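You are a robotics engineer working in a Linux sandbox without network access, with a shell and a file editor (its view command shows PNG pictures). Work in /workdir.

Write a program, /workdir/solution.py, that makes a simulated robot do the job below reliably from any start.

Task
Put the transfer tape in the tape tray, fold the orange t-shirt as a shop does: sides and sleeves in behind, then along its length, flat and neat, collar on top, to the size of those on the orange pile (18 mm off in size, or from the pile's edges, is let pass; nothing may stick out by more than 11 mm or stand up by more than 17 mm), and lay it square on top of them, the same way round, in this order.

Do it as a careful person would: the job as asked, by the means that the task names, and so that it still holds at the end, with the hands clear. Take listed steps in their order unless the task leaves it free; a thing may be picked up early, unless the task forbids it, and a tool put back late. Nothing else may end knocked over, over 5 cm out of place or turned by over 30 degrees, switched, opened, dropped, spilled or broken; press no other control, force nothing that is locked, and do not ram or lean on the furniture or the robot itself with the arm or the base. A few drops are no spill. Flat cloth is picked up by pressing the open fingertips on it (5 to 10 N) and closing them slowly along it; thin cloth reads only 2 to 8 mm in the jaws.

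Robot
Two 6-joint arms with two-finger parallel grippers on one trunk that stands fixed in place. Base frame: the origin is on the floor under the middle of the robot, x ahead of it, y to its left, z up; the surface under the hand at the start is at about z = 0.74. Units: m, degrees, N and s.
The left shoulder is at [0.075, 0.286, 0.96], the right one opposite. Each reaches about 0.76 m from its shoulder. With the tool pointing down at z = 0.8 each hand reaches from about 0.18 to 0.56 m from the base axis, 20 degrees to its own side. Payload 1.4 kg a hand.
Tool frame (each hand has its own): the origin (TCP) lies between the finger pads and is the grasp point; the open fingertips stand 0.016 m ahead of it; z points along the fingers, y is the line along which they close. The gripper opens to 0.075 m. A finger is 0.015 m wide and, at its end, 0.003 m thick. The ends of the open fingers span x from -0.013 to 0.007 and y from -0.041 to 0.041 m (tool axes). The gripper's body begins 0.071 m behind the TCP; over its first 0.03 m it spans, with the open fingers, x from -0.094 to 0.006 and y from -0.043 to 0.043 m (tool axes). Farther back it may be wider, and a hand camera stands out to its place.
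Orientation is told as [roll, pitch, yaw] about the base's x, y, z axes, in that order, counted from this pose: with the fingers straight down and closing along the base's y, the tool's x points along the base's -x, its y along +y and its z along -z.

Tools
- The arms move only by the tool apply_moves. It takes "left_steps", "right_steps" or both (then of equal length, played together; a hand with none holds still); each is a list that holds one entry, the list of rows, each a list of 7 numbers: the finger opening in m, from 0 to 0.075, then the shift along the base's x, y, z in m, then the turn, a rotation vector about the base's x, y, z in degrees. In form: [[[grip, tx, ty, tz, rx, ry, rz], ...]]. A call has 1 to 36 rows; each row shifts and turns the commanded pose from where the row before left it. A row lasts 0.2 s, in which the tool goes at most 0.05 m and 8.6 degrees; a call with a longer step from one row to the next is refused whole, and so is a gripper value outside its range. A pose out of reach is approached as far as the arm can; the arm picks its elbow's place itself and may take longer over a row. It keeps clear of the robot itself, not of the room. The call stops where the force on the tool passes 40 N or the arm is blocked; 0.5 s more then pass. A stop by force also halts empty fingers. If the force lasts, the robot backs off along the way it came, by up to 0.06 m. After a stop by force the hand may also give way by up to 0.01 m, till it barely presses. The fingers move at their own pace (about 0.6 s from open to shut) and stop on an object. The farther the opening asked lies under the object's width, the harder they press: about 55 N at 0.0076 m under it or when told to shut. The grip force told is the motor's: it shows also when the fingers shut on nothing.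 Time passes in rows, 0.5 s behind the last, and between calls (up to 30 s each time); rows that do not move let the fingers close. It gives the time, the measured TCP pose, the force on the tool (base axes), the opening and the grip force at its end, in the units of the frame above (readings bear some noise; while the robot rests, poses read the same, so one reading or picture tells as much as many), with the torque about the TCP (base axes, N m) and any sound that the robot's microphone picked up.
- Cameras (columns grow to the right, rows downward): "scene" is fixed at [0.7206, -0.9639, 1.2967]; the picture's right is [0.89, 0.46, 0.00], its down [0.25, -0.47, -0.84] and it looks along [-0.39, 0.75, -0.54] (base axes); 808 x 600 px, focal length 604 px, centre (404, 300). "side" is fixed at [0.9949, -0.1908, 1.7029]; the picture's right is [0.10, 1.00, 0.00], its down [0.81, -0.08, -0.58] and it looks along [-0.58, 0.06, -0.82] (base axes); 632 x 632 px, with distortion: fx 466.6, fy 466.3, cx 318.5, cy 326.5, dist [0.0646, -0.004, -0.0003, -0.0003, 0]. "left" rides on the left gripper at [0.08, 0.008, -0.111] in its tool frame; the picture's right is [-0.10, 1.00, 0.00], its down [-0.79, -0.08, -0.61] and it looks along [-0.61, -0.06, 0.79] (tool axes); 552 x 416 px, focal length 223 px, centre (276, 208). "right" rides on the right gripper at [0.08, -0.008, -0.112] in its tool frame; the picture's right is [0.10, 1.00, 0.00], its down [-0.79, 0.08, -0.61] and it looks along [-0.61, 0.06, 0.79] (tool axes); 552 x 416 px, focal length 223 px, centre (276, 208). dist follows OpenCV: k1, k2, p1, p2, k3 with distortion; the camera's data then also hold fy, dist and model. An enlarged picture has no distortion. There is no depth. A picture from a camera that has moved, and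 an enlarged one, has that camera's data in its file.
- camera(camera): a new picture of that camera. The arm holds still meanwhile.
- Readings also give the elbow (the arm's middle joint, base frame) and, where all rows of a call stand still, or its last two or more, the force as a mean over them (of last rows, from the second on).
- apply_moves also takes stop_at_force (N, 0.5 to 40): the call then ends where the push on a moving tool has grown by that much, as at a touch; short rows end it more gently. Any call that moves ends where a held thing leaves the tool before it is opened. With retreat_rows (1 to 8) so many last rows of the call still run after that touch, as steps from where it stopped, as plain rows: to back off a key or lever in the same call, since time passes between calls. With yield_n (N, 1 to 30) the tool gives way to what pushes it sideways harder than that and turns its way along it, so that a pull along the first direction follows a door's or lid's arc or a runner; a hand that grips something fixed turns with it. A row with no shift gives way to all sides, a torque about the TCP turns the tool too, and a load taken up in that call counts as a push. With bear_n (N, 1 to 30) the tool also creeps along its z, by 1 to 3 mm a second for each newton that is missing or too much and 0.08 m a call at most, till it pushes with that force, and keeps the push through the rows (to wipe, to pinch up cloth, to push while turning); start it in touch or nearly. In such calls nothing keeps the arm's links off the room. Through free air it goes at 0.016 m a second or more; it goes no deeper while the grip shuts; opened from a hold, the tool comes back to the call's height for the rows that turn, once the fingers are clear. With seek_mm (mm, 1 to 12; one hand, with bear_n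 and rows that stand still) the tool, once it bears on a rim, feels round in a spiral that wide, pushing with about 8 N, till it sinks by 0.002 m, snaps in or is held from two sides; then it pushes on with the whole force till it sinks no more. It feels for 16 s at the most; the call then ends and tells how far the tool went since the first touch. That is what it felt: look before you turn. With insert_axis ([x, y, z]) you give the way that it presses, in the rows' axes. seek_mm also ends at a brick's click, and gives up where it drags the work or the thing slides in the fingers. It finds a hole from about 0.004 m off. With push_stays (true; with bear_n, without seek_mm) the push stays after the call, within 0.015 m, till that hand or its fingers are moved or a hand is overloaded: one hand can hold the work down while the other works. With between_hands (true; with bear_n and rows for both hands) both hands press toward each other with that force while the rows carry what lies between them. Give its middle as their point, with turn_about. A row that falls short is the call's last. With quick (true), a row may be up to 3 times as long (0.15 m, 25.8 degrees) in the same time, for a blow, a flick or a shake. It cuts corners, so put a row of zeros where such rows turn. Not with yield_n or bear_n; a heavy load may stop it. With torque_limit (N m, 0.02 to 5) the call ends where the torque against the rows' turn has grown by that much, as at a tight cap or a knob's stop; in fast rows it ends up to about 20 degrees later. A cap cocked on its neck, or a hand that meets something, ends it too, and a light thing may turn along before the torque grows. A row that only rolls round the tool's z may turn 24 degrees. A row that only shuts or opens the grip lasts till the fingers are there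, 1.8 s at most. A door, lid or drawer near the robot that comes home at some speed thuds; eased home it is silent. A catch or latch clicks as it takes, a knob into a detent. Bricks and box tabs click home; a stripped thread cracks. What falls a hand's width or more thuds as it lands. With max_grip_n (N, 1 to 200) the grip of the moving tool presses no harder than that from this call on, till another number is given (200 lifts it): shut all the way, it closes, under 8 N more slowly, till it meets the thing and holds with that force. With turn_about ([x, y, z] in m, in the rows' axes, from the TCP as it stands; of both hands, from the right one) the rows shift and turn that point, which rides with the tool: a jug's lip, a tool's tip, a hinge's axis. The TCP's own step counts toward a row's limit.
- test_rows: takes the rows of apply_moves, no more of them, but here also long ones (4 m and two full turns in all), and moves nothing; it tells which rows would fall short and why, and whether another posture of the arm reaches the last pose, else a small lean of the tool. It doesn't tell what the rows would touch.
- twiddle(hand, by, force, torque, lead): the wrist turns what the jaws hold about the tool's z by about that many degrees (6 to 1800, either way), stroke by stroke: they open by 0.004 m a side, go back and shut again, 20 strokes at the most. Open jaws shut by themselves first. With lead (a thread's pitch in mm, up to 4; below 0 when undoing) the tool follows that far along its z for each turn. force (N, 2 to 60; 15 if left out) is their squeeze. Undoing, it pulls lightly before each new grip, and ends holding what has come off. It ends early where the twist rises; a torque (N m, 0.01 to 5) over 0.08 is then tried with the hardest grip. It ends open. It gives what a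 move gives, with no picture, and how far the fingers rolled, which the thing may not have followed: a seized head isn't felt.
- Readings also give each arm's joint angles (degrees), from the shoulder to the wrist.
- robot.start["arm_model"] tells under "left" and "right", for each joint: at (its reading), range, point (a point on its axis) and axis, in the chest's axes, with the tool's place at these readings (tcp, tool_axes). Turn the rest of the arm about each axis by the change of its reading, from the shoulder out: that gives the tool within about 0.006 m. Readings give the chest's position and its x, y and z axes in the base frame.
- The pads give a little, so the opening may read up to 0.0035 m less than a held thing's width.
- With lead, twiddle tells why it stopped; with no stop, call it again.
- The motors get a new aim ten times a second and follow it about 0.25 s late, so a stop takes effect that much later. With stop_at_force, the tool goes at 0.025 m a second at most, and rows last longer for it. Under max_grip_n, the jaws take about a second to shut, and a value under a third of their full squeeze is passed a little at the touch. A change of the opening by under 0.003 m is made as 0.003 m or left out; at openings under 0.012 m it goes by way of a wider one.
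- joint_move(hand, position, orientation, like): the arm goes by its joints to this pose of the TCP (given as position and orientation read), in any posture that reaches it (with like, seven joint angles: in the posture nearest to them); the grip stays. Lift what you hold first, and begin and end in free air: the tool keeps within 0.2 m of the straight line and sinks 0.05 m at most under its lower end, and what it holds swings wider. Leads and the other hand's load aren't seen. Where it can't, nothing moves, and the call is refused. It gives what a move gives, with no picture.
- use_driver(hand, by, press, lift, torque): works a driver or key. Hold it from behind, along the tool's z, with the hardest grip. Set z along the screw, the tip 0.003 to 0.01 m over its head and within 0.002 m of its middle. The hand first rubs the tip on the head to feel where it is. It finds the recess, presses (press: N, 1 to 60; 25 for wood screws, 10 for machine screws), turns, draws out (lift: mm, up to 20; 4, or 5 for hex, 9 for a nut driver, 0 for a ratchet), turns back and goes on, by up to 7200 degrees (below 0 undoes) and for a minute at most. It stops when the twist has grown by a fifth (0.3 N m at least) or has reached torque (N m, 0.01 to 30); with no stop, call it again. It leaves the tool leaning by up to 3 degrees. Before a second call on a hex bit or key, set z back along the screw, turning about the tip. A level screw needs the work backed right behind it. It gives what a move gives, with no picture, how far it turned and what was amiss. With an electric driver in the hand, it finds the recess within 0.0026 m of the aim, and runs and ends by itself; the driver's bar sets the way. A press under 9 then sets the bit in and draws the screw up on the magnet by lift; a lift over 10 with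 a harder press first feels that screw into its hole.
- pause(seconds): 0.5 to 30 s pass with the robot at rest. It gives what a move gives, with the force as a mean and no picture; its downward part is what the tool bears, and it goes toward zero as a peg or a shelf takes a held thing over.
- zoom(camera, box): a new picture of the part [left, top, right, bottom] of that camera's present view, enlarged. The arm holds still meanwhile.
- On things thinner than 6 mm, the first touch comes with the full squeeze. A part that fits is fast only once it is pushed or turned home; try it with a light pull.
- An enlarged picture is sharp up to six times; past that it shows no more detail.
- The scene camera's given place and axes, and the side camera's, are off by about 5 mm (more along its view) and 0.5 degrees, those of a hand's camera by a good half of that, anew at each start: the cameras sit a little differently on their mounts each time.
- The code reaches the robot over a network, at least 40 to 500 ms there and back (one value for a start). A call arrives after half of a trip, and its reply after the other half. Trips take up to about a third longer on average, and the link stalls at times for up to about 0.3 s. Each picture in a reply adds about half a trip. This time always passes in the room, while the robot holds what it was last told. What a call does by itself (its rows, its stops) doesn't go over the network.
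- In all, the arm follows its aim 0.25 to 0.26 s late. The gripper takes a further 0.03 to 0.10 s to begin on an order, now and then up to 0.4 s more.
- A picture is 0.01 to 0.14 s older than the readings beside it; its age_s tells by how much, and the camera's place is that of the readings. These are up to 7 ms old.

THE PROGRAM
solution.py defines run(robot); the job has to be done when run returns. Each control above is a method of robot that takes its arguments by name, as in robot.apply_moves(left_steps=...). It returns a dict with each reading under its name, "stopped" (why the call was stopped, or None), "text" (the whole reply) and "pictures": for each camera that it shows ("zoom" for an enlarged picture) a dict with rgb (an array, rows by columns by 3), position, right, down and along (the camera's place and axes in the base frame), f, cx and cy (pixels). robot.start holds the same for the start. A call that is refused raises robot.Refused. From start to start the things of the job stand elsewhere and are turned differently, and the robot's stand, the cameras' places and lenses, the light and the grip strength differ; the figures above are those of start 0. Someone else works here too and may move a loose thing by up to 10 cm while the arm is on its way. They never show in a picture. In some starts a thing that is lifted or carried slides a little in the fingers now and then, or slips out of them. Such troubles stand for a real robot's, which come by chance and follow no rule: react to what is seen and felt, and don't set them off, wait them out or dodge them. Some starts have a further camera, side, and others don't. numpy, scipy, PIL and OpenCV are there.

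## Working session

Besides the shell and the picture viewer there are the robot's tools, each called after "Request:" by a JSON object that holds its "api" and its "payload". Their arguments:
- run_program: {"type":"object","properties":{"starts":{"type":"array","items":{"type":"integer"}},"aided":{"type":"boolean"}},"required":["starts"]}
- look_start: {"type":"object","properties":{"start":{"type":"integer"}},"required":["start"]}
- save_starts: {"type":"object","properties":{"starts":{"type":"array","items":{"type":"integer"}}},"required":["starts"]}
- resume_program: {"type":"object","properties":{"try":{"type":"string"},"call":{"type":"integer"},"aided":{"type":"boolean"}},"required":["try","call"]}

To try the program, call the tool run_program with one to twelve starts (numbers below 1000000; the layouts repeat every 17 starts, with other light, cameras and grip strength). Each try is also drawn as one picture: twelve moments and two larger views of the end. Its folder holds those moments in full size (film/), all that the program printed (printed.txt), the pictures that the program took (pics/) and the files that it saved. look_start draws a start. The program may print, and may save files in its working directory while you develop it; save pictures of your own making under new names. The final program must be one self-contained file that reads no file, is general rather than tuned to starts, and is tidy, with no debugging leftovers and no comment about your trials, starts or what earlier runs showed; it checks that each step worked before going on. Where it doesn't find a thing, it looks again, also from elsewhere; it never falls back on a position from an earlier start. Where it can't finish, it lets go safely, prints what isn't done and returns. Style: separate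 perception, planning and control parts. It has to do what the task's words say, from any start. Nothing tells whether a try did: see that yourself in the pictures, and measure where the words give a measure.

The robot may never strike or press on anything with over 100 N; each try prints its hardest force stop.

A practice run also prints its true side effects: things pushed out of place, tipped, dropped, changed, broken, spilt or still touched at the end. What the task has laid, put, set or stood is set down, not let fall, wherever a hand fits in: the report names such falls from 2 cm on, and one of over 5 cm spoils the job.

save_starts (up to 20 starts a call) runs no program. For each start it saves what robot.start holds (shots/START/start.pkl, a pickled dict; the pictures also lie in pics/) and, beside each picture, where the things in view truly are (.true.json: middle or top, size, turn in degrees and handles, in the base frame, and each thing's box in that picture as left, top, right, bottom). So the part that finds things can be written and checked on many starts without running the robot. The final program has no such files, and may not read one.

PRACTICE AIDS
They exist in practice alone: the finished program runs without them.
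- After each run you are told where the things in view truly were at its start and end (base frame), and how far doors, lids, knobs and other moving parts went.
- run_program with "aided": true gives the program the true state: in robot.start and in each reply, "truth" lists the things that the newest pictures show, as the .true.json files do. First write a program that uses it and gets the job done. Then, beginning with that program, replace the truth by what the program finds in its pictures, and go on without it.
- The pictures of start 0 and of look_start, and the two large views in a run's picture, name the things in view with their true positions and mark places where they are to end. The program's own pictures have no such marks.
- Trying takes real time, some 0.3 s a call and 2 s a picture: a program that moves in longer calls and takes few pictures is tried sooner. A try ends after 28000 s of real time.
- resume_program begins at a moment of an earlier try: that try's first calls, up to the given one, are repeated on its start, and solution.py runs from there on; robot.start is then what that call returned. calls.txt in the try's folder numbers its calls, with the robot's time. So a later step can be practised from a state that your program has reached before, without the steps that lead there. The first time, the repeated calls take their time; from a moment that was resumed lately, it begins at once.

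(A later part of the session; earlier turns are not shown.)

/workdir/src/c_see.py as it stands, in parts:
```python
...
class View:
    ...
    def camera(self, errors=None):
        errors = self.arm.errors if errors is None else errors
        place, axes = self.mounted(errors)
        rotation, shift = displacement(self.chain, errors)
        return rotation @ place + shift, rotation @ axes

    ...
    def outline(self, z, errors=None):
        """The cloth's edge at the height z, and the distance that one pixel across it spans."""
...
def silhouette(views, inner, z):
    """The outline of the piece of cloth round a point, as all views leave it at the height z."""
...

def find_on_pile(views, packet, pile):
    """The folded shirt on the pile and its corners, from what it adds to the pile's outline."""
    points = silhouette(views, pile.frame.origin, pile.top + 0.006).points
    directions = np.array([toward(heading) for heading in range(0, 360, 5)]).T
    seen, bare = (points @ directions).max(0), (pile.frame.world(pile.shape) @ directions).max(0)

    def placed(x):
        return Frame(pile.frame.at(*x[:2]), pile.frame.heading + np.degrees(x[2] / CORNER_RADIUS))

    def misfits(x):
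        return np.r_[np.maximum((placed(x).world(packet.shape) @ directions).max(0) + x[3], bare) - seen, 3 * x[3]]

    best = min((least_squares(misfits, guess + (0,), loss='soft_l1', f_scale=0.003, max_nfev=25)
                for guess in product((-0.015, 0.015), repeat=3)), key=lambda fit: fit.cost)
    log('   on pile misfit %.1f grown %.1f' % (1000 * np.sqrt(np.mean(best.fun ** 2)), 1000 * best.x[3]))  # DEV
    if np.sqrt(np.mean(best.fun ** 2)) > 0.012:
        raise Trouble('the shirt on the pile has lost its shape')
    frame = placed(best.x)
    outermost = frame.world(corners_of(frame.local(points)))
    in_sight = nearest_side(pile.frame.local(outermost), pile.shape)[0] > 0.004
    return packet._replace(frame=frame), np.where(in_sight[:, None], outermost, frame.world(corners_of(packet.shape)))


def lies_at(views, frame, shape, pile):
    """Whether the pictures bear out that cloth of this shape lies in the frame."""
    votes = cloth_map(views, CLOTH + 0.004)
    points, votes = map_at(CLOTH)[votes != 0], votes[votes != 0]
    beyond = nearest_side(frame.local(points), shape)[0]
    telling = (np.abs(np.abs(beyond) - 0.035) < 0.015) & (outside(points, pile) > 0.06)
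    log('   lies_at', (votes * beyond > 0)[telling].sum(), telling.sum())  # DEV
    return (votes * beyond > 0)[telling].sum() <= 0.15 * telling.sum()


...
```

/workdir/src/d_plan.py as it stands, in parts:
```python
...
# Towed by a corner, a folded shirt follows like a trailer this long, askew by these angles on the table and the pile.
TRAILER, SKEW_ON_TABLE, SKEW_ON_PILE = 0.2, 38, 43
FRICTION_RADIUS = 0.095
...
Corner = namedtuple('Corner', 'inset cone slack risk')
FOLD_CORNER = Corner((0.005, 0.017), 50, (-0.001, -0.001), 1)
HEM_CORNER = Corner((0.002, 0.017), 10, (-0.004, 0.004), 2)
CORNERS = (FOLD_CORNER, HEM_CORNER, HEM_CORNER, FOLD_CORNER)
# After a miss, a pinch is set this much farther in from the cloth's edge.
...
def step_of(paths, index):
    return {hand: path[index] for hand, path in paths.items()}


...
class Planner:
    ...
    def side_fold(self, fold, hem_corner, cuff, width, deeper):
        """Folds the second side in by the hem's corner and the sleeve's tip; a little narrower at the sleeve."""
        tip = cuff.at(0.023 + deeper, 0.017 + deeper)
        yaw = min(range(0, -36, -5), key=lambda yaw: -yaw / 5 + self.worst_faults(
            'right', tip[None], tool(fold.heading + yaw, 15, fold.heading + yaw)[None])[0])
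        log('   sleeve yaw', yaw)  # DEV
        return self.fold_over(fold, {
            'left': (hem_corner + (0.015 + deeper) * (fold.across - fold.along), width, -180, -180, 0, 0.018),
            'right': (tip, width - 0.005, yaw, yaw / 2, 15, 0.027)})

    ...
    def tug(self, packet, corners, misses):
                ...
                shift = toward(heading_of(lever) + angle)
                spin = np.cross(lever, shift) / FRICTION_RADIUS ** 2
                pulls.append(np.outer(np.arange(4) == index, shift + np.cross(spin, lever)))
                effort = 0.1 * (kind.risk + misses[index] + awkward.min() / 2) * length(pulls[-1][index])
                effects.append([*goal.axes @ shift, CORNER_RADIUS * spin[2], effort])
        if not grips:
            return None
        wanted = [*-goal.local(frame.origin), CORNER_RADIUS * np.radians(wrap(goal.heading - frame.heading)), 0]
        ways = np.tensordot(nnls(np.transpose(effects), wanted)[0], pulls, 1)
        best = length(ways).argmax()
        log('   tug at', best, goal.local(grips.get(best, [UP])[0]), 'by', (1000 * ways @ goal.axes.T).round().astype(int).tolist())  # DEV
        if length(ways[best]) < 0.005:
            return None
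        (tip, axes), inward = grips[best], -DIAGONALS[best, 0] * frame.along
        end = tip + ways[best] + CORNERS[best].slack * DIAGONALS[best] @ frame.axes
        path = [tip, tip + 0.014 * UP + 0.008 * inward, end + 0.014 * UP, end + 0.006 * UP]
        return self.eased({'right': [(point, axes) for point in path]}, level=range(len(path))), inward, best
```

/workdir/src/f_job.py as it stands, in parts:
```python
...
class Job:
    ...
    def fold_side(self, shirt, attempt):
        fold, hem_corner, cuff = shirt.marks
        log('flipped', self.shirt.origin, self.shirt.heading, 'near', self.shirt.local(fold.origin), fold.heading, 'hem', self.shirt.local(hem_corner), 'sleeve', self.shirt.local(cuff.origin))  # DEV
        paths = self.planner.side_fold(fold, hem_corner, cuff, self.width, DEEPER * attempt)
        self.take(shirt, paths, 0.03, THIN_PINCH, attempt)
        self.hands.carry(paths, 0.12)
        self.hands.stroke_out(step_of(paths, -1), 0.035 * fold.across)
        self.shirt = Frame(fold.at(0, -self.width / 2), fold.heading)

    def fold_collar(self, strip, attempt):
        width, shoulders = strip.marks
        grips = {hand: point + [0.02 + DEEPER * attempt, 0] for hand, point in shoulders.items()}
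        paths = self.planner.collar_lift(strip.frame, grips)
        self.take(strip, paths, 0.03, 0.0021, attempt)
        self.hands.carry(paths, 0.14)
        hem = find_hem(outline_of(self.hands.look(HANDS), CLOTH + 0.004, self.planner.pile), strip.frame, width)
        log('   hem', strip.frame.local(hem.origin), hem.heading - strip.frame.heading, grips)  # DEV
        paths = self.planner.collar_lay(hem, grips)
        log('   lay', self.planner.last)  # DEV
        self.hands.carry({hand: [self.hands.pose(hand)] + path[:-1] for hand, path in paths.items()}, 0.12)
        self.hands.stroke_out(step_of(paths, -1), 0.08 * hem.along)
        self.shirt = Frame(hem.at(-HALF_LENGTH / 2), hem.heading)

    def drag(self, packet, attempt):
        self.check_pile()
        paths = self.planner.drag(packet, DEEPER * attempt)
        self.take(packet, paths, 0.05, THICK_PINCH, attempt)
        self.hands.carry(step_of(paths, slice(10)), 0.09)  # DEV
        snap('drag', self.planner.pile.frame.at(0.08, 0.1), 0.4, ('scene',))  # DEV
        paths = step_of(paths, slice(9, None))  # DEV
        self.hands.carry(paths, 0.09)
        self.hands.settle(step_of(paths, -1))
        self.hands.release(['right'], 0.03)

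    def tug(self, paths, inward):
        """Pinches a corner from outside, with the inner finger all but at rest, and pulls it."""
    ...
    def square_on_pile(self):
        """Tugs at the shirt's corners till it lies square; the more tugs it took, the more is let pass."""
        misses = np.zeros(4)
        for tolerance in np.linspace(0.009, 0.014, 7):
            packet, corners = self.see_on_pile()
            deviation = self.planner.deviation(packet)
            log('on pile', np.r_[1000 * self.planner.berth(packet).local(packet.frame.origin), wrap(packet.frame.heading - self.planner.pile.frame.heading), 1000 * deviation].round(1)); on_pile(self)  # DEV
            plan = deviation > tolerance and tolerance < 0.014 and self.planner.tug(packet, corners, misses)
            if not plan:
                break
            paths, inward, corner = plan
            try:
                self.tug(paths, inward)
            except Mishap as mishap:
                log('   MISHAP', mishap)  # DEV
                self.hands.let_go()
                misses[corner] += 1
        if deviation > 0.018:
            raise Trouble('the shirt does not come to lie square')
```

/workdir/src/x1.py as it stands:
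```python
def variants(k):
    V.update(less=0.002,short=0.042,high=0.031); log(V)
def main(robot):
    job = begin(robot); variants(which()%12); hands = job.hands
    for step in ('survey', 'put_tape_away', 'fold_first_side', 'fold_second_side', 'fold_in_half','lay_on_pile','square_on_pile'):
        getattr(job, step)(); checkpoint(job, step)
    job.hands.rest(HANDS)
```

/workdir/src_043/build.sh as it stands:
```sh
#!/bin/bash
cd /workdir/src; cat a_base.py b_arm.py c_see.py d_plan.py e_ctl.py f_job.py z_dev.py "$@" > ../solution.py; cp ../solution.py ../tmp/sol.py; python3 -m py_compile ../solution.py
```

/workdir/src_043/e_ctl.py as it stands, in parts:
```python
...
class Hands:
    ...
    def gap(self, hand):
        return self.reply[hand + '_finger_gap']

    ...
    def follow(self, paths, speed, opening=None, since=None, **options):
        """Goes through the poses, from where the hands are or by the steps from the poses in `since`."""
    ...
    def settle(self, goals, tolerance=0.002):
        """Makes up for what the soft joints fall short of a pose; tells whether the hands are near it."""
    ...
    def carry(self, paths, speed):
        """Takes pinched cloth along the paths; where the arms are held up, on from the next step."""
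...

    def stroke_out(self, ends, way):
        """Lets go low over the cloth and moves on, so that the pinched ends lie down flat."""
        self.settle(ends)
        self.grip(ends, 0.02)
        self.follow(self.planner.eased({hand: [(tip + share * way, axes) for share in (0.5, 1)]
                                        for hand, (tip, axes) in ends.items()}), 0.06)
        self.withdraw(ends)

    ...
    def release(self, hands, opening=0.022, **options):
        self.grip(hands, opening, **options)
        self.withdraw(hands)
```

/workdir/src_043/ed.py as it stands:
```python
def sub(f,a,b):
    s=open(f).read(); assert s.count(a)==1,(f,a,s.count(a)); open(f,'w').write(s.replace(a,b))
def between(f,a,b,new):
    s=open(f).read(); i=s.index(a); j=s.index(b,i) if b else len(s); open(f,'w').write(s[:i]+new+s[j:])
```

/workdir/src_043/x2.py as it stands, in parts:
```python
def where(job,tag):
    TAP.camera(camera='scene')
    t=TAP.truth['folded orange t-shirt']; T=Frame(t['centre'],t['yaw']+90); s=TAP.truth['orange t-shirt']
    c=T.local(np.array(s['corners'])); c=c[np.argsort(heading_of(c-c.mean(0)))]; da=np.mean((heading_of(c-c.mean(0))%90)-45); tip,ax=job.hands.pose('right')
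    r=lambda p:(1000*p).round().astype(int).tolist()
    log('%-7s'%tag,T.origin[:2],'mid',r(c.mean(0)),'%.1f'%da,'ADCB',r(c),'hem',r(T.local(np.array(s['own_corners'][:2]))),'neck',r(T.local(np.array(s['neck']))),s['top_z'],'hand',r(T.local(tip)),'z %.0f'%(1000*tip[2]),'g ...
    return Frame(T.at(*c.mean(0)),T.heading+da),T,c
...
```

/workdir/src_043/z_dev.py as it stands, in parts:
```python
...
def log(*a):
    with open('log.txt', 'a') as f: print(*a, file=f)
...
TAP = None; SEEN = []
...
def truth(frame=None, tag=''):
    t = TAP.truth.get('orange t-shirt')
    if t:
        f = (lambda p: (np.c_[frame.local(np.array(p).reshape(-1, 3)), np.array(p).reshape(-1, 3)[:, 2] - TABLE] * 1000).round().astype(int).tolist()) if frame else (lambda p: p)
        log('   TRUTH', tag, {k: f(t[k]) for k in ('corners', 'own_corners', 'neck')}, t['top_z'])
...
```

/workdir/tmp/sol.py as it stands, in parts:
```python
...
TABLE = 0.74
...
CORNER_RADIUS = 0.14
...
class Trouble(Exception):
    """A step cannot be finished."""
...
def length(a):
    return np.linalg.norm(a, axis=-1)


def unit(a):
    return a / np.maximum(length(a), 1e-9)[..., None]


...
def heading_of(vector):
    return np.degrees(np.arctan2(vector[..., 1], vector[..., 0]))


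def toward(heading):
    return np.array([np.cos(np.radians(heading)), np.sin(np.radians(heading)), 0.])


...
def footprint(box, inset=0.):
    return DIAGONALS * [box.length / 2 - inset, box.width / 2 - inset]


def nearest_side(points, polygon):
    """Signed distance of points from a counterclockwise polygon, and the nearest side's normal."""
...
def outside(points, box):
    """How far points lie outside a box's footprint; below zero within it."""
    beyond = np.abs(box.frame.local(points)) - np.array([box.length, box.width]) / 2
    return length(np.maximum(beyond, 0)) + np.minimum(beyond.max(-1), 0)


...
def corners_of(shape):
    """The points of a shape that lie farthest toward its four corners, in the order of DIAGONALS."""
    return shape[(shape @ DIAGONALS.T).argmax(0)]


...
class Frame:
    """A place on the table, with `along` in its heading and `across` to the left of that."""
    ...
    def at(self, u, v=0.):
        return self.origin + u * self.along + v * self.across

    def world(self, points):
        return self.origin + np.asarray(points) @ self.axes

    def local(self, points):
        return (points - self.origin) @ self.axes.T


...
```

```bash
cd /workdir; cat src/x6.py; cat tmp/v5.py; cat tmp/v6.py; cat tmp/u2.py
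```

```text
def next_variant():
    q = open('/workdir/tmp/queue').read().split('\n'); open('/workdir/tmp/queue', 'w').write('\n'.join(q[1:])); log('VARIANT', q[0]); return eval('dict(%s)' % q[0])
def main(robot):
    P = dict(ang=0, way=0.035, op=0.02, roll=0, lean=0, up=0.045); P.update(next_variant())
    d = '/workdir/runs/044_start%d/' % which()
    job = begin(robot, d + 'state_fold_first_side.pkl'); hands = job.hands; hands.reply = TAP.pause(seconds=0.5); hands.opening = dict.fromkeys(HANDS, 0)
    def shots(tag):
        say(job, tag, ['right']); snap(tag, hands.pose('right')[0], 0.16, ('side', 'scene'))
        cv2.imwrite('z%02d_%s.jpg' % (TAP.n, tag), TAP.zoom(camera='right', box=[176, 110, 376, 260])['pictures']['zoom']['rgb'][:, :, ::-1]); log(TAP.truth['orange t-shirt']['top_z'])
    ends = {'right': hands.pose('right')}; way = P['way'] * toward(180.5 - P['ang'])
    if P.get('first'): shots('a')
    hands.grip(HANDS, P['op'])
    hands.follow(job.planner.eased({hand: [(tip + share * way, turn(share * P['roll'] * UP) @ axes) for share in (0.5, 1)] for hand, (tip, axes) in ends.items()}), 0.06); shots('c')
    hands.withdraw(HANDS, P['up']); shots('d')
import re,glob,numpy as np
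np.set_printoptions(precision=2,suppress=True,linewidth=200)
R={k:[] for k in range(4)}
for d in sorted(glob.glob('runs/04[34]_start*')):
    if d.endswith(('368','371')): continue
    L=[l for l in open(d+'/log.txt') if re.search('ONPILE|tug at|MISHAP',l)]
    for a,b,c in zip(L,L[1:],L[2:]):
        if 'ONPILE' in a and 'tug at' in b and 'ONPILE' in c:
            k=int(b.split()[2]); w=np.array(eval(b.split(' by ')[1])[k],float)
            if '044' in d: w+=np.array([[1,1],[-4,-4],[-4,4],[1,-1]][k])
            elif k==3: continue
            g=lambda s:(np.r_[eval(s.split('mid')[1].split(']')[0]+']'),float(s.split(']')[1].split()[0])],np.array(eval(s.split('ADCB')[1].split('neck')[0])))
            (m0,c0),(m1,c1)=g(a),g(c); R[k].append((d[-3:],w,m1-m0,(c1-c0)[k]))
for k in R:
    print('corner',k)
    for r in R[k]: print('  ',r[0],r[1],'->',r[2],'corner',r[3])
import re,glob,sys,numpy as np
np.set_printoptions(precision=2,suppress=True,linewidth=200)
num=lambda s:[float(x) for x in re.findall(r'-?\d+\.?\d*(?:e-?\d+)?',s)]
X=[]
for run in ('033','043','044'):
  for d in sorted(glob.glob(f'runs/{run}_start*')):
    L=open(d+'/log.txt').read().split('\n')
    on=[l for l in L if 'ONPILE' in l]
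    if not on or d.endswith('368'): continue
    p=[num(l) for l in L if l.startswith('pile')][-1]; i=max(i for i,l in enumerate(L) if l.startswith('packet')); k=num(L[i])
    t=eval(L[i+1].split('TRUTH')[1].rsplit('}',1)[0].strip()+'}'); c=np.array(t['corners'])[:,:2]; m=c.mean(0); c=c[np.argsort(np.arctan2(*(c-m).T[::-1]))]
    th0=np.mean(np.degrees(np.arctan2(*(c-m).T[::-1]))%90-45)
    a=np.radians(p[3]); R=np.array([[np.cos(a),np.sin(a)],[-np.sin(a),np.cos(a)]]); pk=1000*R@(np.array(k[:2])-p[:2])
    tr=[num(l)[0] for l in L[i:] if 'trailer' in l]; last={'033':45,'044':43}.get(run) or tr[0]+4
    lift=[num(l) for l in L[i:] if l.startswith('   lift')][0]; car=[num(l) for l in L[i:] if l.startswith('   carried')][:2]; sh=[num(l) for l in L[i:] if l.startswith('   shut')][0]
    o=num(on[0]); A=o[3:5]
    tang=lambda e:(R@np.array(e[:2]))@[0.61,-0.79]
    X.append([int(d[-3:]),int(d[-3:])%17,last,pk[0],k[3]-p[3],th0,k[6]*1000,k[5]*1000,lift[3]*1000,tang(car[0]),tang(car[1]),*m,*A,o[2]-(last-43)])
X=np.array(X); names='s lay last u0 head th0 W L gap e1 e2 mu mv Au Av y'.split(); print(names)
for r in X[np.argsort(X[:,-1])]: print(' '.join('%6.1f'%x for x in r))
print(dict(zip(names,np.corrcoef(X.T)[-1].round(2))))
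import sys; sys.path.insert(0,'/workdir/src')
from off import *
def stages(run):
    arms,views=load(run); L=open(f'/workdir/runs/{run}/log.txt').read()
    cp={m[0]:int(m[1]) for m in re.findall(r'CHECKPOINT (\w+) call (\d+)',L)}
    num=lambda s:[float(x) for x in re.findall(r'-?\d+\.\d*(?:e-?\d+)?',s)]
    strips=[num(l)[:4] for l in L.split('\n') if l.startswith('strip')]; packs=[num(l)[:4] for l in L.split('\n') if l.startswith('packet')]
    return arms,views,cp,strips,packs
if __name__=='__main__':
    ims=[]
    for s in sys.argv[2:]:
        run=f'{sys.argv[1]}_start{s}'; arms,views,cp,strips,packs=stages(run)
        if 'fold_second_side' not in cp: continue
        vs=[v for v in views if v.call>cp['fold_second_side']]
        row=[ortho(vs[:4],Frame(strips[0][:2],strips[0][3]),(-0.04,0.51,-0.14,0.14),0.748,0.001) if strips else np.zeros((280,550,3),np.uint8)]
        if 'fold_in_half' in cp and packs:
            vs=[v for v in views if v.call>cp['fold_in_half']]
            row.append(ortho(vs[:3],Frame(packs[0][:2],packs[0][3]),(-0.15,0.15,-0.14,0.14),0.755,0.001))
        if 'lay_on_pile' in cp:
            st=state(run,'lay_on_pile'); vs=[v for v in views if v.call>cp['lay_on_pile']]
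            row.append(ortho(vs[:3],st['pile'].frame,(-0.15,0.15,-0.14,0.14),0.795,0.001))
            row.append(ortho([v for v in vs if v.call<=cp.get('square_on_pile',9999)][-3:],st['pile'].frame,(-0.15,0.15,-0.14,0.14),0.795,0.001))
        ims.append(label(np.hstack([r[:280] for r in row]),s))
    grid(ims,1)
```

```bash
cd /workdir/src; cp -r ../src ../src_044; cat > /tmp/e1.py <<'EOF'
from ed import *
# estimator
between('c_see.py','def find_on_pile','def lies_at','''def find_on_pile(views, packet, pile):
    """The folded shirt on the pile and its corners, from what it adds to the pile's outline."""
    points, model = silhouette(views, pile.frame.origin, pile.top + 0.006).points, footprint(packet, 0.007)
    directions = np.array([toward(heading) for heading in range(0, 360, 10)]).T
    seen, bare = (points @ directions).max(0), (pile.frame.world(pile.shape) @ directions).max(0)

    def placed(x):
        return Frame(pile.frame.at(*x[:2]), pile.frame.heading + np.degrees(x[2] / CORNER_RADIUS))

    def misfits(x):
        return np.r_[np.maximum((placed(x).world(model) @ directions).max(0) + x[3], bare) - seen, 0.4 * x[3]]

    best = min((least_squares(misfits, guess + (0,), loss='soft_l1', f_scale=0.003, max_nfev=25)
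                for guess in product((-0.012, 0.012), repeat=3)), key=lambda fit: fit.cost)
    log('   on pile misfit %.1f grown %.1f' % (1000 * np.sqrt(np.mean(best.fun ** 2)), 1000 * best.x[3]))  # DEV
    if np.sqrt(np.mean(best.fun ** 2)) > 0.012:
        raise Trouble('the shirt on the pile has lost its shape')
    frame = placed(best.x)
    outermost = frame.world(corners_of(frame.local(points)))
    in_sight = nearest_side(pile.frame.local(outermost), pile.shape)[0] > 0.004
    return packet._replace(frame=frame), np.where(in_sight[:, None], outermost, frame.world(model))


''')
sub('d_plan.py','0.2, 38, 43','0.2, 38, 44')
sub('d_plan.py','Corner((0.005, 0.017), 50, (-0.001, -0.001), 1)','Corner((0.005, 0.017), 50, (-0.004, 0), 1)')
sub('d_plan.py','Corner((0.002, 0.017), 10, (-0.004, 0.004), 2)','Corner((0.002, 0.017), 10, (-0.005, 0.004), 2)')
sub('d_plan.py',"CORNERS = (FOLD","LONGEST_TUG = 0.025\nCORNERS = (FOLD")
sub('d_plan.py','cuff.at(0.023 + deeper, 0.017 + deeper)','cuff.at(0.021 + deeper, 0.015 + deeper)')
sub('d_plan.py','''        ways = np.tensordot(nnls(np.transpose(effects), wanted)[0], pulls, 1)
        best = length(ways).argmax()
''','''        ways = 0.9 * np.tensordot(nnls(np.transpose(effects), wanted)[0], pulls, 1)
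        best = (length(ways) * np.where(outside(corners, self.pile) > 0.012, 0.3, 1) * (length(ways) > 0.005)).argmax()
''')
sub('d_plan.py',"end = tip + ways[best] + CORNERS","end = tip + unit(ways[best]) * min(length(ways[best]), LONGEST_TUG) + CORNERS")
sub('e_ctl.py','def stroke_out(self, ends, way):','def stroke_out(self, ends, *ways):')
sub('e_ctl.py',"for hand, (tip, axes) in ends.items()}), 0.06)","for (hand, (tip, axes)), way in zip(ends.items(), ways)}), 0.06)")
sub('f_job.py',"0.035 * fold.across)","0.035 * fold.across, 0.04 * fold.across + 0.02 * fold.along)")
sub('f_job.py',"0.08 * hem.along)","0.08 * hem.along, 0.08 * hem.along)")
between('f_job.py',"        self.hands.carry(step_of(paths, slice(10)), 0.09)  # DEV","        self.hands.settle(step_of(paths, -1))\n        self.hands.release(['right'], 0.03)\n\n    def tug",'''        self.hands.carry(step_of(paths, slice(6)), 0.09)
        for step, pose in enumerate(paths['right'][6:]):
            self.hands.follow({'right': [pose]}, 0.09)
            drag_log(self, step + 6, pose)  # DEV
''')
sub('f_job.py',"np.linspace(0.009, 0.014, 7)","np.linspace(0.01, 0.014, 7)")
open('z_dev.py','a').write('''def drag_log(job, step, pose):
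    F = job.planner.pile.frame; r = lambda p: (1000 * p).round(1).tolist(); c = None
    if step % 2:
        TAP.camera(camera='scene'); s = TAP.truth.get('orange t-shirt')
        if s: c = np.array(s['corners']); c = np.c_[F.local(c), c[:, 2] - TABLE]; c = r(c[np.argsort(heading_of(c[:, :2] - c[:, :2].mean(0)))])
    log('   DRAG', [step, r(F.local(pose[0])), r(F.local(job.hands.pose('right')[0])), round(1000 * (job.hands.pose('right')[0] - pose[0])[2], 1), c, job.hands.gap('right')])
''')
EOF
python3 - <<'EOF'
import sys; sys.path.insert(0,'/workdir/src'); exec(open('/tmp/e1.py').read())
EOF
./build.sh x1.py; grep -n "def drag" -A14 f_job.py; cat ../tmp/v1.py
```

```text
260:    def drag(self, packet, attempt):
261-        self.check_pile()
262-        paths = self.planner.drag(packet, DEEPER * attempt)
263-        self.take(packet, paths, 0.05, THICK_PINCH, attempt)
264-        self.hands.carry(step_of(paths, slice(6)), 0.09)
265-        for step, pose in enumerate(paths['right'][6:]):
266-            self.hands.follow({'right': [pose]}, 0.09)
267-            drag_log(self, step + 6, pose)  # DEV
268-        self.hands.settle(step_of(paths, -1))
269-        self.hands.release(['right'], 0.03)
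270-
271-    def tug(self, paths, inward):
272-        """Pinches a corner from outside, with the inner finger all but at rest, and pulls it."""
273-        log('   plan %.2f' % self.planner.last[0], self.planner.last[1])  # DEV
274-        self.hands.hover(step_of(paths, 0), 0.04)
import sys; sys.path.insert(0,'/workdir/src')
from off import *
out=[]
sol.log=lambda *a: out.append(a)
for s in (348,349,350,351,352,353,354,355,356,357,360,361):
    st=state(f'043_start{s}','lay_on_pile'); arms={h:Arm(np.array([0.06,0.3*SIDE[h],0.96])) for h in HANDS}
    for h in HANDS: arms[h].errors=st['errors'][h]
    P=Planner(arms); P.pile=st['pile']; P.tray=unflat(st['boxes'][1]); pk=st['state']['packet']; g=P.berth(pk); line=[]
    for u,v,t in ((8,-12,-6),(-8,12,6),(12,0,0),(-12,0,0),(0,12,0),(0,-12,0)):
        p=pk._replace(frame=Frame(g.at(u/1000,v/1000),g.heading+t)); out.clear()
        r=P.tug(p,p.frame.world(corners_of(p.shape)),np.zeros(4))
        line.append('%d%s f%.0f'%(out[-1][1],str(out[-1][-1][out[-1][1]]).replace(' ',''),P.last[0]))
    print(s,s%17,'shift %.0f'%(1000*P.pile.frame.local(g.origin)[0]),'awk',[float(o[-1]) for o in out[:4]],*line)
```

Request:
{"api": "run_program", "payload": {"starts": [379,380,381,382,383,384,385,386,387,388,389,390], "aided": true}}

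```text
start 379: the program ran to its end; ended at 401 s after 306 calls; force stops 0; side effects: none; picture: runs/049_start379/film.png
truly, at the start (base frame, m): transfer tape middle [0.646, -0.336, 0.75], turned 9.0 degrees; tape tray top [0.5, 0.45, 0.744], turned -90.0 degrees; orange t-shirt middle [0.438, 0.077, 0.742], its own corners (two of the hem, then the upper outer ends) [[0.689, -0.117, 0.742], [0.706, 0.247, 0.743], [0.324, 0.357, 0.743], [0.298, -0.191, 0.743]], the middle of its top edge [0.214, 0.088, 0.742], 100% lying open; folded orange t-shirt middle [0.312, -0.408, 0.771], turned -77.0 degrees; folded orange t-shirt middle [0.315, -0.409, 0.75], turned -80.0 degrees; tape tray middle [0.5, 0.45, 0.754], turned -90.0 degrees
truly, at the end (base frame, m): transfer tape middle [0.502, 0.448, 0.754], turned 106.0 degrees; tape tray top [0.5, 0.45, 0.744], turned -90.0 degrees; orange t-shirt middle [0.303, -0.412, 0.792], its own corners (two of the hem, then the upper outer ends) [[0.42, -0.356, 0.79], [0.441, -0.421, 0.793], [0.286, -0.391, 0.794], [0.326, -0.457, 0.795]], the middle of its top edge [0.412, -0.391, 0.787], 28% lying open; folded orange t-shirt middle [0.312, -0.408, 0.771], turned -77.0 degrees; folded orange t-shirt middle [0.315, -0.409, 0.75], turned -80.0 degrees; tape tray middle [0.5, 0.45, 0.754], turned -90.0 degrees
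truly, parts that move: blue mailer tuck flap turns from 90 (shut) to 0 (open) degrees: -0 at the start, -0 to -0 on the way, -0 at the end

start 380: the program ran to its end; ended at 432 s after 275 calls; force stops 0; side effects: none; picture: runs/049_start380/film.png
truly, at the start (base frame, m): transfer tape middle [0.664, -0.461, 0.75], turned -137.0 degrees; tape tray top [0.55, 0.3, 0.744], turned -90.0 degrees; orange t-shirt middle [0.412, -0.116, 0.742], its own corners (two of the hem, then the upper outer ends) [[0.684, -0.28, 0.742], [0.658, 0.084, 0.743], [0.266, 0.149, 0.742], [0.305, -0.398, 0.743]], the middle of its top edge [0.188, -0.131, 0.742], 100% lying open; folded orange t-shirt middle [0.391, -0.541, 0.771], turned -69.0 degrees; folded orange t-shirt middle [0.394, -0.545, 0.75], turned -72.0 degrees; tape tray middle [0.55, 0.3, 0.754], turned -90.0 degrees
truly, at the end (base frame, m): transfer tape middle [0.548, 0.301, 0.754], turned -44.0 degrees; tape tray top [0.55, 0.3, 0.744], turned -90.0 degrees; orange t-shirt middle [0.375, -0.548, 0.794], its own corners (two of the hem, then the upper outer ends) [[0.485, -0.477, 0.796], [0.507, -0.531, 0.792], [0.36, -0.535, 0.793], [0.331, -0.563, 0.793]], the middle of its top edge [0.483, -0.513, 0.787], 28% lying open; folded orange t-shirt middle [0.391, -0.541, 0.771], turned -69.0 degrees; folded orange t-shirt middle [0.394, -0.545, 0.75], turned -72.0 degrees; tape tray middle [0.55, 0.3, 0.754], turned -90.0 degrees

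start 381: the program ran to its end; ended at 466 s after 314 calls; force stops 0; side effects: none; picture: runs/049_start381/film.png
truly, at the start (base frame, m): transfer tape middle [0.439, -0.358, 0.75], turned -156.0 degrees; tape tray top [0.5, 0.3, 0.744], turned -90.0 degrees; orange t-shirt middle [0.418, -0.103, 0.742], its own corners (two of the hem, then the upper outer ends) [[0.674, -0.29, 0.742], [0.681, 0.074, 0.743], [0.297, 0.174, 0.743], [0.286, -0.375, 0.743]], the middle of its top edge [0.194, -0.099, 0.742], 100% lying open; tape tray middle [0.5, 0.3, 0.754], turned -90.0 degrees; folded orange t-shirt middle [0.32, -0.545, 0.771], turned -82.0 degrees; folded orange t-shirt middle [0.322, -0.548, 0.75], turned -85.0 degrees
truly, at the end (base frame, m): transfer tape middle [0.496, 0.295, 0.754], turned -68.0 degrees; tape tray top [0.5, 0.3, 0.744], turned -90.0 degrees; orange t-shirt middle [0.306, -0.551, 0.792], its own corners (two of the hem, then the upper outer ends) [[0.436, -0.5, 0.796], [0.445, -0.565, 0.793], [0.285, -0.539, 0.786], [0.271, -0.572, 0.791]], the middle of its top edge [0.415, -0.548, 0.787], 29% lying open; folded orange t-shirt middle [0.32, -0.545, 0.771], turned -83.0 degrees; tape tray middle [0.5, 0.3, 0.754], turned -90.0 degrees; folded orange t-shirt middle [0.322, -0.548, 0.75], turned -85.0 degrees

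start 382: the program ran to its end; ended at 456 s after 326 calls; force stops 0; side effects: none; picture: runs/049_start382/film.png
truly, at the start (base frame, m): transfer tape middle [0.535, -0.358, 0.75], turned -86.0 degrees; tape tray top [0.55, 0.5, 0.744], turned -90.0 degrees; orange t-shirt middle [0.475, 0.08, 0.742], its own corners (two of the hem, then the upper outer ends) [[0.741, -0.094, 0.742], [0.728, 0.271, 0.743], [0.339, 0.35, 0.743], [0.357, -0.199, 0.743]], the middle of its top edge [0.251, 0.072, 0.742], 100% lying open; folded orange t-shirt middle [0.322, -0.356, 0.771], turned -84.0 degrees; folded orange t-shirt middle [0.325, -0.36, 0.75], turned -86.0 degrees; tape tray middle [0.55, 0.5, 0.754], turned -90.0 degrees
truly, at the end (base frame, m): transfer tape middle [0.546, 0.5, 0.754], turned 29.0 degrees; tape tray top [0.55, 0.5, 0.744], turned -90.0 degrees; orange t-shirt middle [0.3, -0.362, 0.793], its own corners (two of the hem, then the upper outer ends) [[0.424, -0.322, 0.789], [0.427, -0.4, 0.797], [0.287, -0.353, 0.786], [0.269, -0.39, 0.793]], the middle of its top edge [0.416, -0.379, 0.789], 29% lying open; folded orange t-shirt middle [0.322, -0.356, 0.771], turned -84.0 degrees; folded orange t-shirt middle [0.325, -0.36, 0.75], turned -86.0 degrees; tape tray middle [0.55, 0.5, 0.754], turned -90.0 degrees
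truly, parts that move: blue mailer tuck flap turns from 90 (shut) to 0 (open) degrees: -0 at the start, -0 to -0 on the way, -0 at the end

start 383: the program ran to its end; ended at 473 s after 344 calls; force stops 0; side effects: none; picture: runs/049_start383/film.png
truly, at the start (base frame, m): transfer tape middle [0.56, -0.242, 0.75], turned 8.0 degrees; tape tray top [0.5, 0.5, 0.744], turned -90.0 degrees; orange t-shirt middle [0.417, 0.114, 0.742], its own corners (two of the hem, then the upper outer ends) [[0.688, -0.051, 0.742], [0.665, 0.313, 0.743], [0.273, 0.38, 0.743], [0.308, -0.167, 0.743]], the middle of its top edge [0.193, 0.1, 0.742], 100% lying open; folded orange t-shirt middle [0.347, -0.329, 0.771], turned -95.0 degrees; folded orange t-shirt middle [0.344, -0.342, 0.75], turned -98.0 degrees; tape tray middle [0.5, 0.5, 0.754], turned -90.0 degrees
truly, at the end (base frame, m): transfer tape middle [0.492, 0.499, 0.754], turned 101.0 degrees; tape tray top [0.5, 0.5, 0.744], turned -90.0 degrees; orange t-shirt middle [0.332, -0.334, 0.792], its own corners (two of the hem, then the upper outer ends) [[0.464, -0.313, 0.794], [0.455, -0.364, 0.792], [0.349, -0.339, 0.787], [0.321, -0.386, 0.795]], the middle of its top edge [0.445, -0.349, 0.793], 28% lying open; folded orange t-shirt middle [0.351, -0.325, 0.771], turned -99.0 degrees; folded orange t-shirt middle [0.345, -0.342, 0.75], turned -100.0 degrees; tape tray middle [0.5, 0.5, 0.754], turned -90.0 degrees

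start 384: the program ran to its end; ended at 531 s after 407 calls; force stops 0; side effects: none; picture: runs/049_start384/film.png
truly, at the start (base frame, m): transfer tape middle [0.537, -0.424, 0.75], turned -27.0 degrees; tape tray top [0.5, 0.4, 0.744], turned -90.0 degrees; orange t-shirt middle [0.416, 0.002, 0.742], its own corners (two of the hem, then the upper outer ends) [[0.653, -0.209, 0.742], [0.695, 0.153, 0.743], [0.322, 0.289, 0.743], [0.259, -0.256, 0.743]], the middle of its top edge [0.194, 0.028, 0.742], 100% lying open; folded orange t-shirt middle [0.291, -0.441, 0.771], turned -93.0 degrees; folded orange t-shirt middle [0.289, -0.453, 0.75], turned -96.0 degrees; tape tray middle [0.5, 0.4, 0.754], turned -90.0 degrees
truly, at the end (base frame, m): transfer tape middle [0.499, 0.4, 0.754], turned 79.0 degrees; tape tray top [0.5, 0.4, 0.744], turned -90.0 degrees; orange t-shirt middle [0.288, -0.455, 0.791], its own corners (two of the hem, then the upper outer ends) [[0.431, -0.428, 0.764], [0.41, -0.525, 0.793], [0.286, -0.442, 0.794], [0.268, -0.473, 0.791]], the middle of its top edge [0.386, -0.497, 0.788], 30% lying open; folded orange t-shirt middle [0.291, -0.44, 0.771], turned -92.0 degrees; folded orange t-shirt middle [0.288, -0.452, 0.75], turned -95.0 degrees; tape tray middle [0.5, 0.4, 0.754], turned -90.0 degrees

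start 385: the program ran to its end; ended at 483 s after 357 calls; force stops 0; side effects: none; picture: runs/049_start385/film.png
truly, at the start (base frame, m): transfer tape middle [0.533, -0.294, 0.75], turned 25.0 degrees; tape tray top [0.5, 0.5, 0.744], turned -90.0 degrees; orange t-shirt middle [0.422, 0.114, 0.742], its own corners (two of the hem, then the upper outer ends) [[0.7, -0.04, 0.742], [0.661, 0.323, 0.743], [0.267, 0.373, 0.743], [0.325, -0.172, 0.743]], the middle of its top edge [0.199, 0.09, 0.742], 100% lying open; folded orange t-shirt middle [0.288, -0.376, 0.771], turned -90.0 degrees; folded orange t-shirt middle [0.285, -0.384, 0.75], turned -92.0 degrees; tape tray middle [0.5, 0.5, 0.754], turned -90.0 degrees
truly, at the end (base frame, m): transfer tape middle [0.494, 0.503, 0.754], turned 131.0 degrees; tape tray top [0.5, 0.5, 0.744], turned -90.0 degrees; orange t-shirt middle [0.292, -0.381, 0.792], its own corners (two of the hem, then the upper outer ends) [[0.423, -0.327, 0.785], [0.414, -0.409, 0.794], [0.288, -0.367, 0.795], [0.285, -0.428, 0.795]], the middle of its top edge [0.405, -0.392, 0.795], 29% lying open; folded orange t-shirt middle [0.287, -0.376, 0.771], turned -90.0 degrees; folded orange t-shirt middle [0.285, -0.384, 0.75], turned -92.0 degrees; tape tray middle [0.5, 0.5, 0.754], turned -90.0 degrees
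truly, parts that move: blue mailer tuck flap turns from 90 (shut) to 0 (open) degrees: -0 at the start, -0 to -0 on the way, -0 at the end

start 386: the program ran to its end; ended at 461 s after 283 calls; force stops 0; side effects: none; picture: runs/049_start386/film.png
truly, at the start (base frame, m): transfer tape middle [0.655, -0.387, 0.75], turned 60.0 degrees; tape tray top [0.55, 0.35, 0.744], turned -90.0 degrees; orange t-shirt middle [0.466, -0.048, 0.742], its own corners (two of the hem, then the upper outer ends) [[0.723, -0.234, 0.742], [0.728, 0.13, 0.743], [0.344, 0.228, 0.743], [0.335, -0.32, 0.743]], the middle of its top edge [0.242, -0.044, 0.742], 100% lying open; folded orange t-shirt middle [0.41, -0.479, 0.771], turned -91.0 degrees; folded orange t-shirt middle [0.408, -0.489, 0.75], turned -93.0 degrees; tape tray middle [0.55, 0.35, 0.754], turned -90.0 degrees
truly, at the end (base frame, m): transfer tape middle [0.544, 0.35, 0.754], turned 156.0 degrees; tape tray top [0.55, 0.35, 0.744], turned -90.0 degrees; orange t-shirt middle [0.398, -0.485, 0.792], its own corners (two of the hem, then the upper outer ends) [[0.533, -0.46, 0.789], [0.531, -0.525, 0.794], [0.396, -0.452, 0.789], [0.406, -0.538, 0.797]], the middle of its top edge [0.503, -0.502, 0.791], 28% lying open; folded orange t-shirt middle [0.41, -0.479, 0.771], turned -91.0 degrees; folded orange t-shirt middle [0.408, -0.489, 0.75], turned -93.0 degrees; tape tray middle [0.55, 0.35, 0.754], turned -90.0 degrees
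truly, parts that move: blue mailer tuck flap turns from 90 (shut) to 0 (open) degrees: -0 at the start, -0 to -0 on the way, -0 at the end

start 387: the program ran to its end; ended at 496 s after 338 calls; force stops 0; side effects: none; picture: runs/049_start387/film.png
truly, at the start (base frame, m): transfer tape middle [0.59, -0.311, 0.75], turned -2.0 degrees; tape tray top [0.55, 0.35, 0.744], turned -90.0 degrees; orange t-shirt middle [0.43, -0.042, 0.742], its own corners (two of the hem, then the upper outer ends) [[0.7, -0.209, 0.742], [0.679, 0.155, 0.743], [0.288, 0.225, 0.743], [0.319, -0.323, 0.743]], the middle of its top edge [0.206, -0.054, 0.742], 100% lying open; folded orange t-shirt middle [0.406, -0.517, 0.771], turned -87.0 degrees; folded orange t-shirt middle [0.405, -0.524, 0.75], turned -90.0 degrees; tape tray middle [0.55, 0.35, 0.754], turned -90.0 degrees
truly, at the end (base frame, m): transfer tape middle [0.546, 0.348, 0.754], turned 84.0 degrees; tape tray top [0.55, 0.35, 0.744], turned -90.0 degrees; orange t-shirt middle [0.383, -0.518, 0.793], its own corners (two of the hem, then the upper outer ends) [[0.507, -0.478, 0.793], [0.511, -0.53, 0.794], [0.366, -0.492, 0.792], [0.382, -0.571, 0.795]], the middle of its top edge [0.497, -0.526, 0.792], 28% lying open; folded orange t-shirt middle [0.406, -0.517, 0.771], turned -87.0 degrees; folded orange t-shirt middle [0.405, -0.524, 0.75], turned -90.0 degrees; tape tray middle [0.55, 0.35, 0.754], turned -90.0 degrees

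start 388: the program ran to its end; ended at 633 s after 406 calls; force stops 0; side effects: none; picture: runs/049_start388/film.png
truly, at the start (base frame, m): transfer tape middle [0.665, -0.256, 0.75], turned 87.0 degrees; tape tray top [0.5, 0.5, 0.744], turned -90.0 degrees; orange t-shirt middle [0.412, 0.091, 0.742], its own corners (two of the hem, then the upper outer ends) [[0.681, -0.076, 0.742], [0.661, 0.288, 0.743], [0.27, 0.358, 0.743], [0.301, -0.19, 0.743]], the middle of its top edge [0.188, 0.079, 0.742], 100% lying open; folded orange t-shirt middle [0.313, -0.324, 0.771], turned -67.0 degrees; folded orange t-shirt middle [0.315, -0.329, 0.75], turned -70.0 degrees; tape tray middle [0.5, 0.5, 0.754], turned -90.0 degrees
truly, at the end (base frame, m): transfer tape middle [0.492, 0.495, 0.754], turned -176.0 degrees; orange t-shirt middle [0.324, -0.338, 0.792], its own corners (two of the hem, then the upper outer ends) [[0.433, -0.234, 0.774], [0.456, -0.319, 0.784], [0.322, -0.351, 0.793], [0.32, -0.376, 0.802]], the middle of its top edge [0.432, -0.33, 0.793], 29% lying open; folded orange t-shirt middle [0.313, -0.324, 0.771], turned -67.0 degrees; folded orange t-shirt middle [0.315, -0.329, 0.75], turned -70.0 degrees; tape tray middle [0.5, 0.5, 0.754], turned -90.0 degrees
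truly, parts that move: blue mailer tuck flap turns from 90 (shut) to 0 (open) degrees: -0 at the start, -0 to -0 on the way, -0 at the end

start 389: the program ran to its end; ended at 463 s after 330 calls; force stops 0; side effects: none; picture: runs/049_start389/film.png
truly, at the start (base frame, m): transfer tape middle [0.636, -0.384, 0.75], turned 175.0 degrees; tape tray top [0.55, 0.35, 0.744], turned -90.0 degrees; orange t-shirt middle [0.456, -0.03, 0.742], its own corners (two of the hem, then the upper outer ends) [[0.703, -0.228, 0.742], [0.727, 0.136, 0.743], [0.347, 0.253, 0.742], [0.312, -0.295, 0.743]], the middle of its top edge [0.232, -0.015, 0.742], 100% lying open; folded orange t-shirt middle [0.402, -0.482, 0.771], turned -102.0 degrees; folded orange t-shirt middle [0.399, -0.494, 0.75], turned -104.0 degrees; tape tray middle [0.55, 0.35, 0.754], turned -90.0 degrees
truly, at the end (base frame, m): transfer tape middle [0.542, 0.348, 0.754], turned -94.0 degrees; tape tray top [0.55, 0.35, 0.744], turned -90.0 degrees; orange t-shirt middle [0.388, -0.49, 0.792], its own corners (two of the hem, then the upper outer ends) [[0.522, -0.491, 0.799], [0.515, -0.575, 0.79], [0.399, -0.474, 0.786], [0.339, -0.478, 0.79]], the middle of its top edge [0.488, -0.511, 0.787], 30% lying open; folded orange t-shirt middle [0.402, -0.482, 0.771], turned -102.0 degrees; folded orange t-shirt middle [0.399, -0.494, 0.75], turned -104.0 degrees; tape tray middle [0.55, 0.35, 0.754], turned -90.0 degrees
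truly, parts that move: blue mailer tuck flap turns from 90 (shut) to 0 (open) degrees: -0 at the start, -0 to -0 on the way, -0 at the end

start 390: the program ran to its end; ended at 396 s after 272 calls; force stops 0; side effects: none; picture: runs/049_start390/film.png
truly, at the start (base frame, m): transfer tape middle [0.552, -0.37, 0.75], turned -41.0 degrees; tape tray top [0.5, 0.35, 0.744], turned -90.0 degrees; orange t-shirt middle [0.429, -0.032, 0.742], its own corners (two of the hem, then the upper outer ends) [[0.687, -0.217, 0.742], [0.69, 0.148, 0.743], [0.305, 0.244, 0.743], [0.3, -0.305, 0.743]], the middle of its top edge [0.205, -0.03, 0.742], 100% lying open; tape tray middle [0.5, 0.35, 0.754], turned -90.0 degrees; folded orange t-shirt middle [0.287, -0.458, 0.771], turned -101.0 degrees; folded orange t-shirt middle [0.283, -0.471, 0.75], turned -104.0 degrees
truly, at the end (base frame, m): transfer tape middle [0.496, 0.351, 0.754], turned 46.0 degrees; tape tray top [0.5, 0.35, 0.744], turned -90.0 degrees; orange t-shirt middle [0.277, -0.457, 0.793], its own corners (two of the hem, then the upper outer ends) [[0.411, -0.448, 0.795], [0.403, -0.509, 0.792], [0.272, -0.434, 0.794], [0.258, -0.493, 0.794]], the middle of its top edge [0.385, -0.48, 0.787], 28% lying open; folded orange t-shirt middle [0.287, -0.458, 0.771], turned -101.0 degrees; folded orange t-shirt middle [0.283, -0.471, 0.75], turned -104.0 degrees; tape tray middle [0.5, 0.35, 0.754], turned -90.0 degrees
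```

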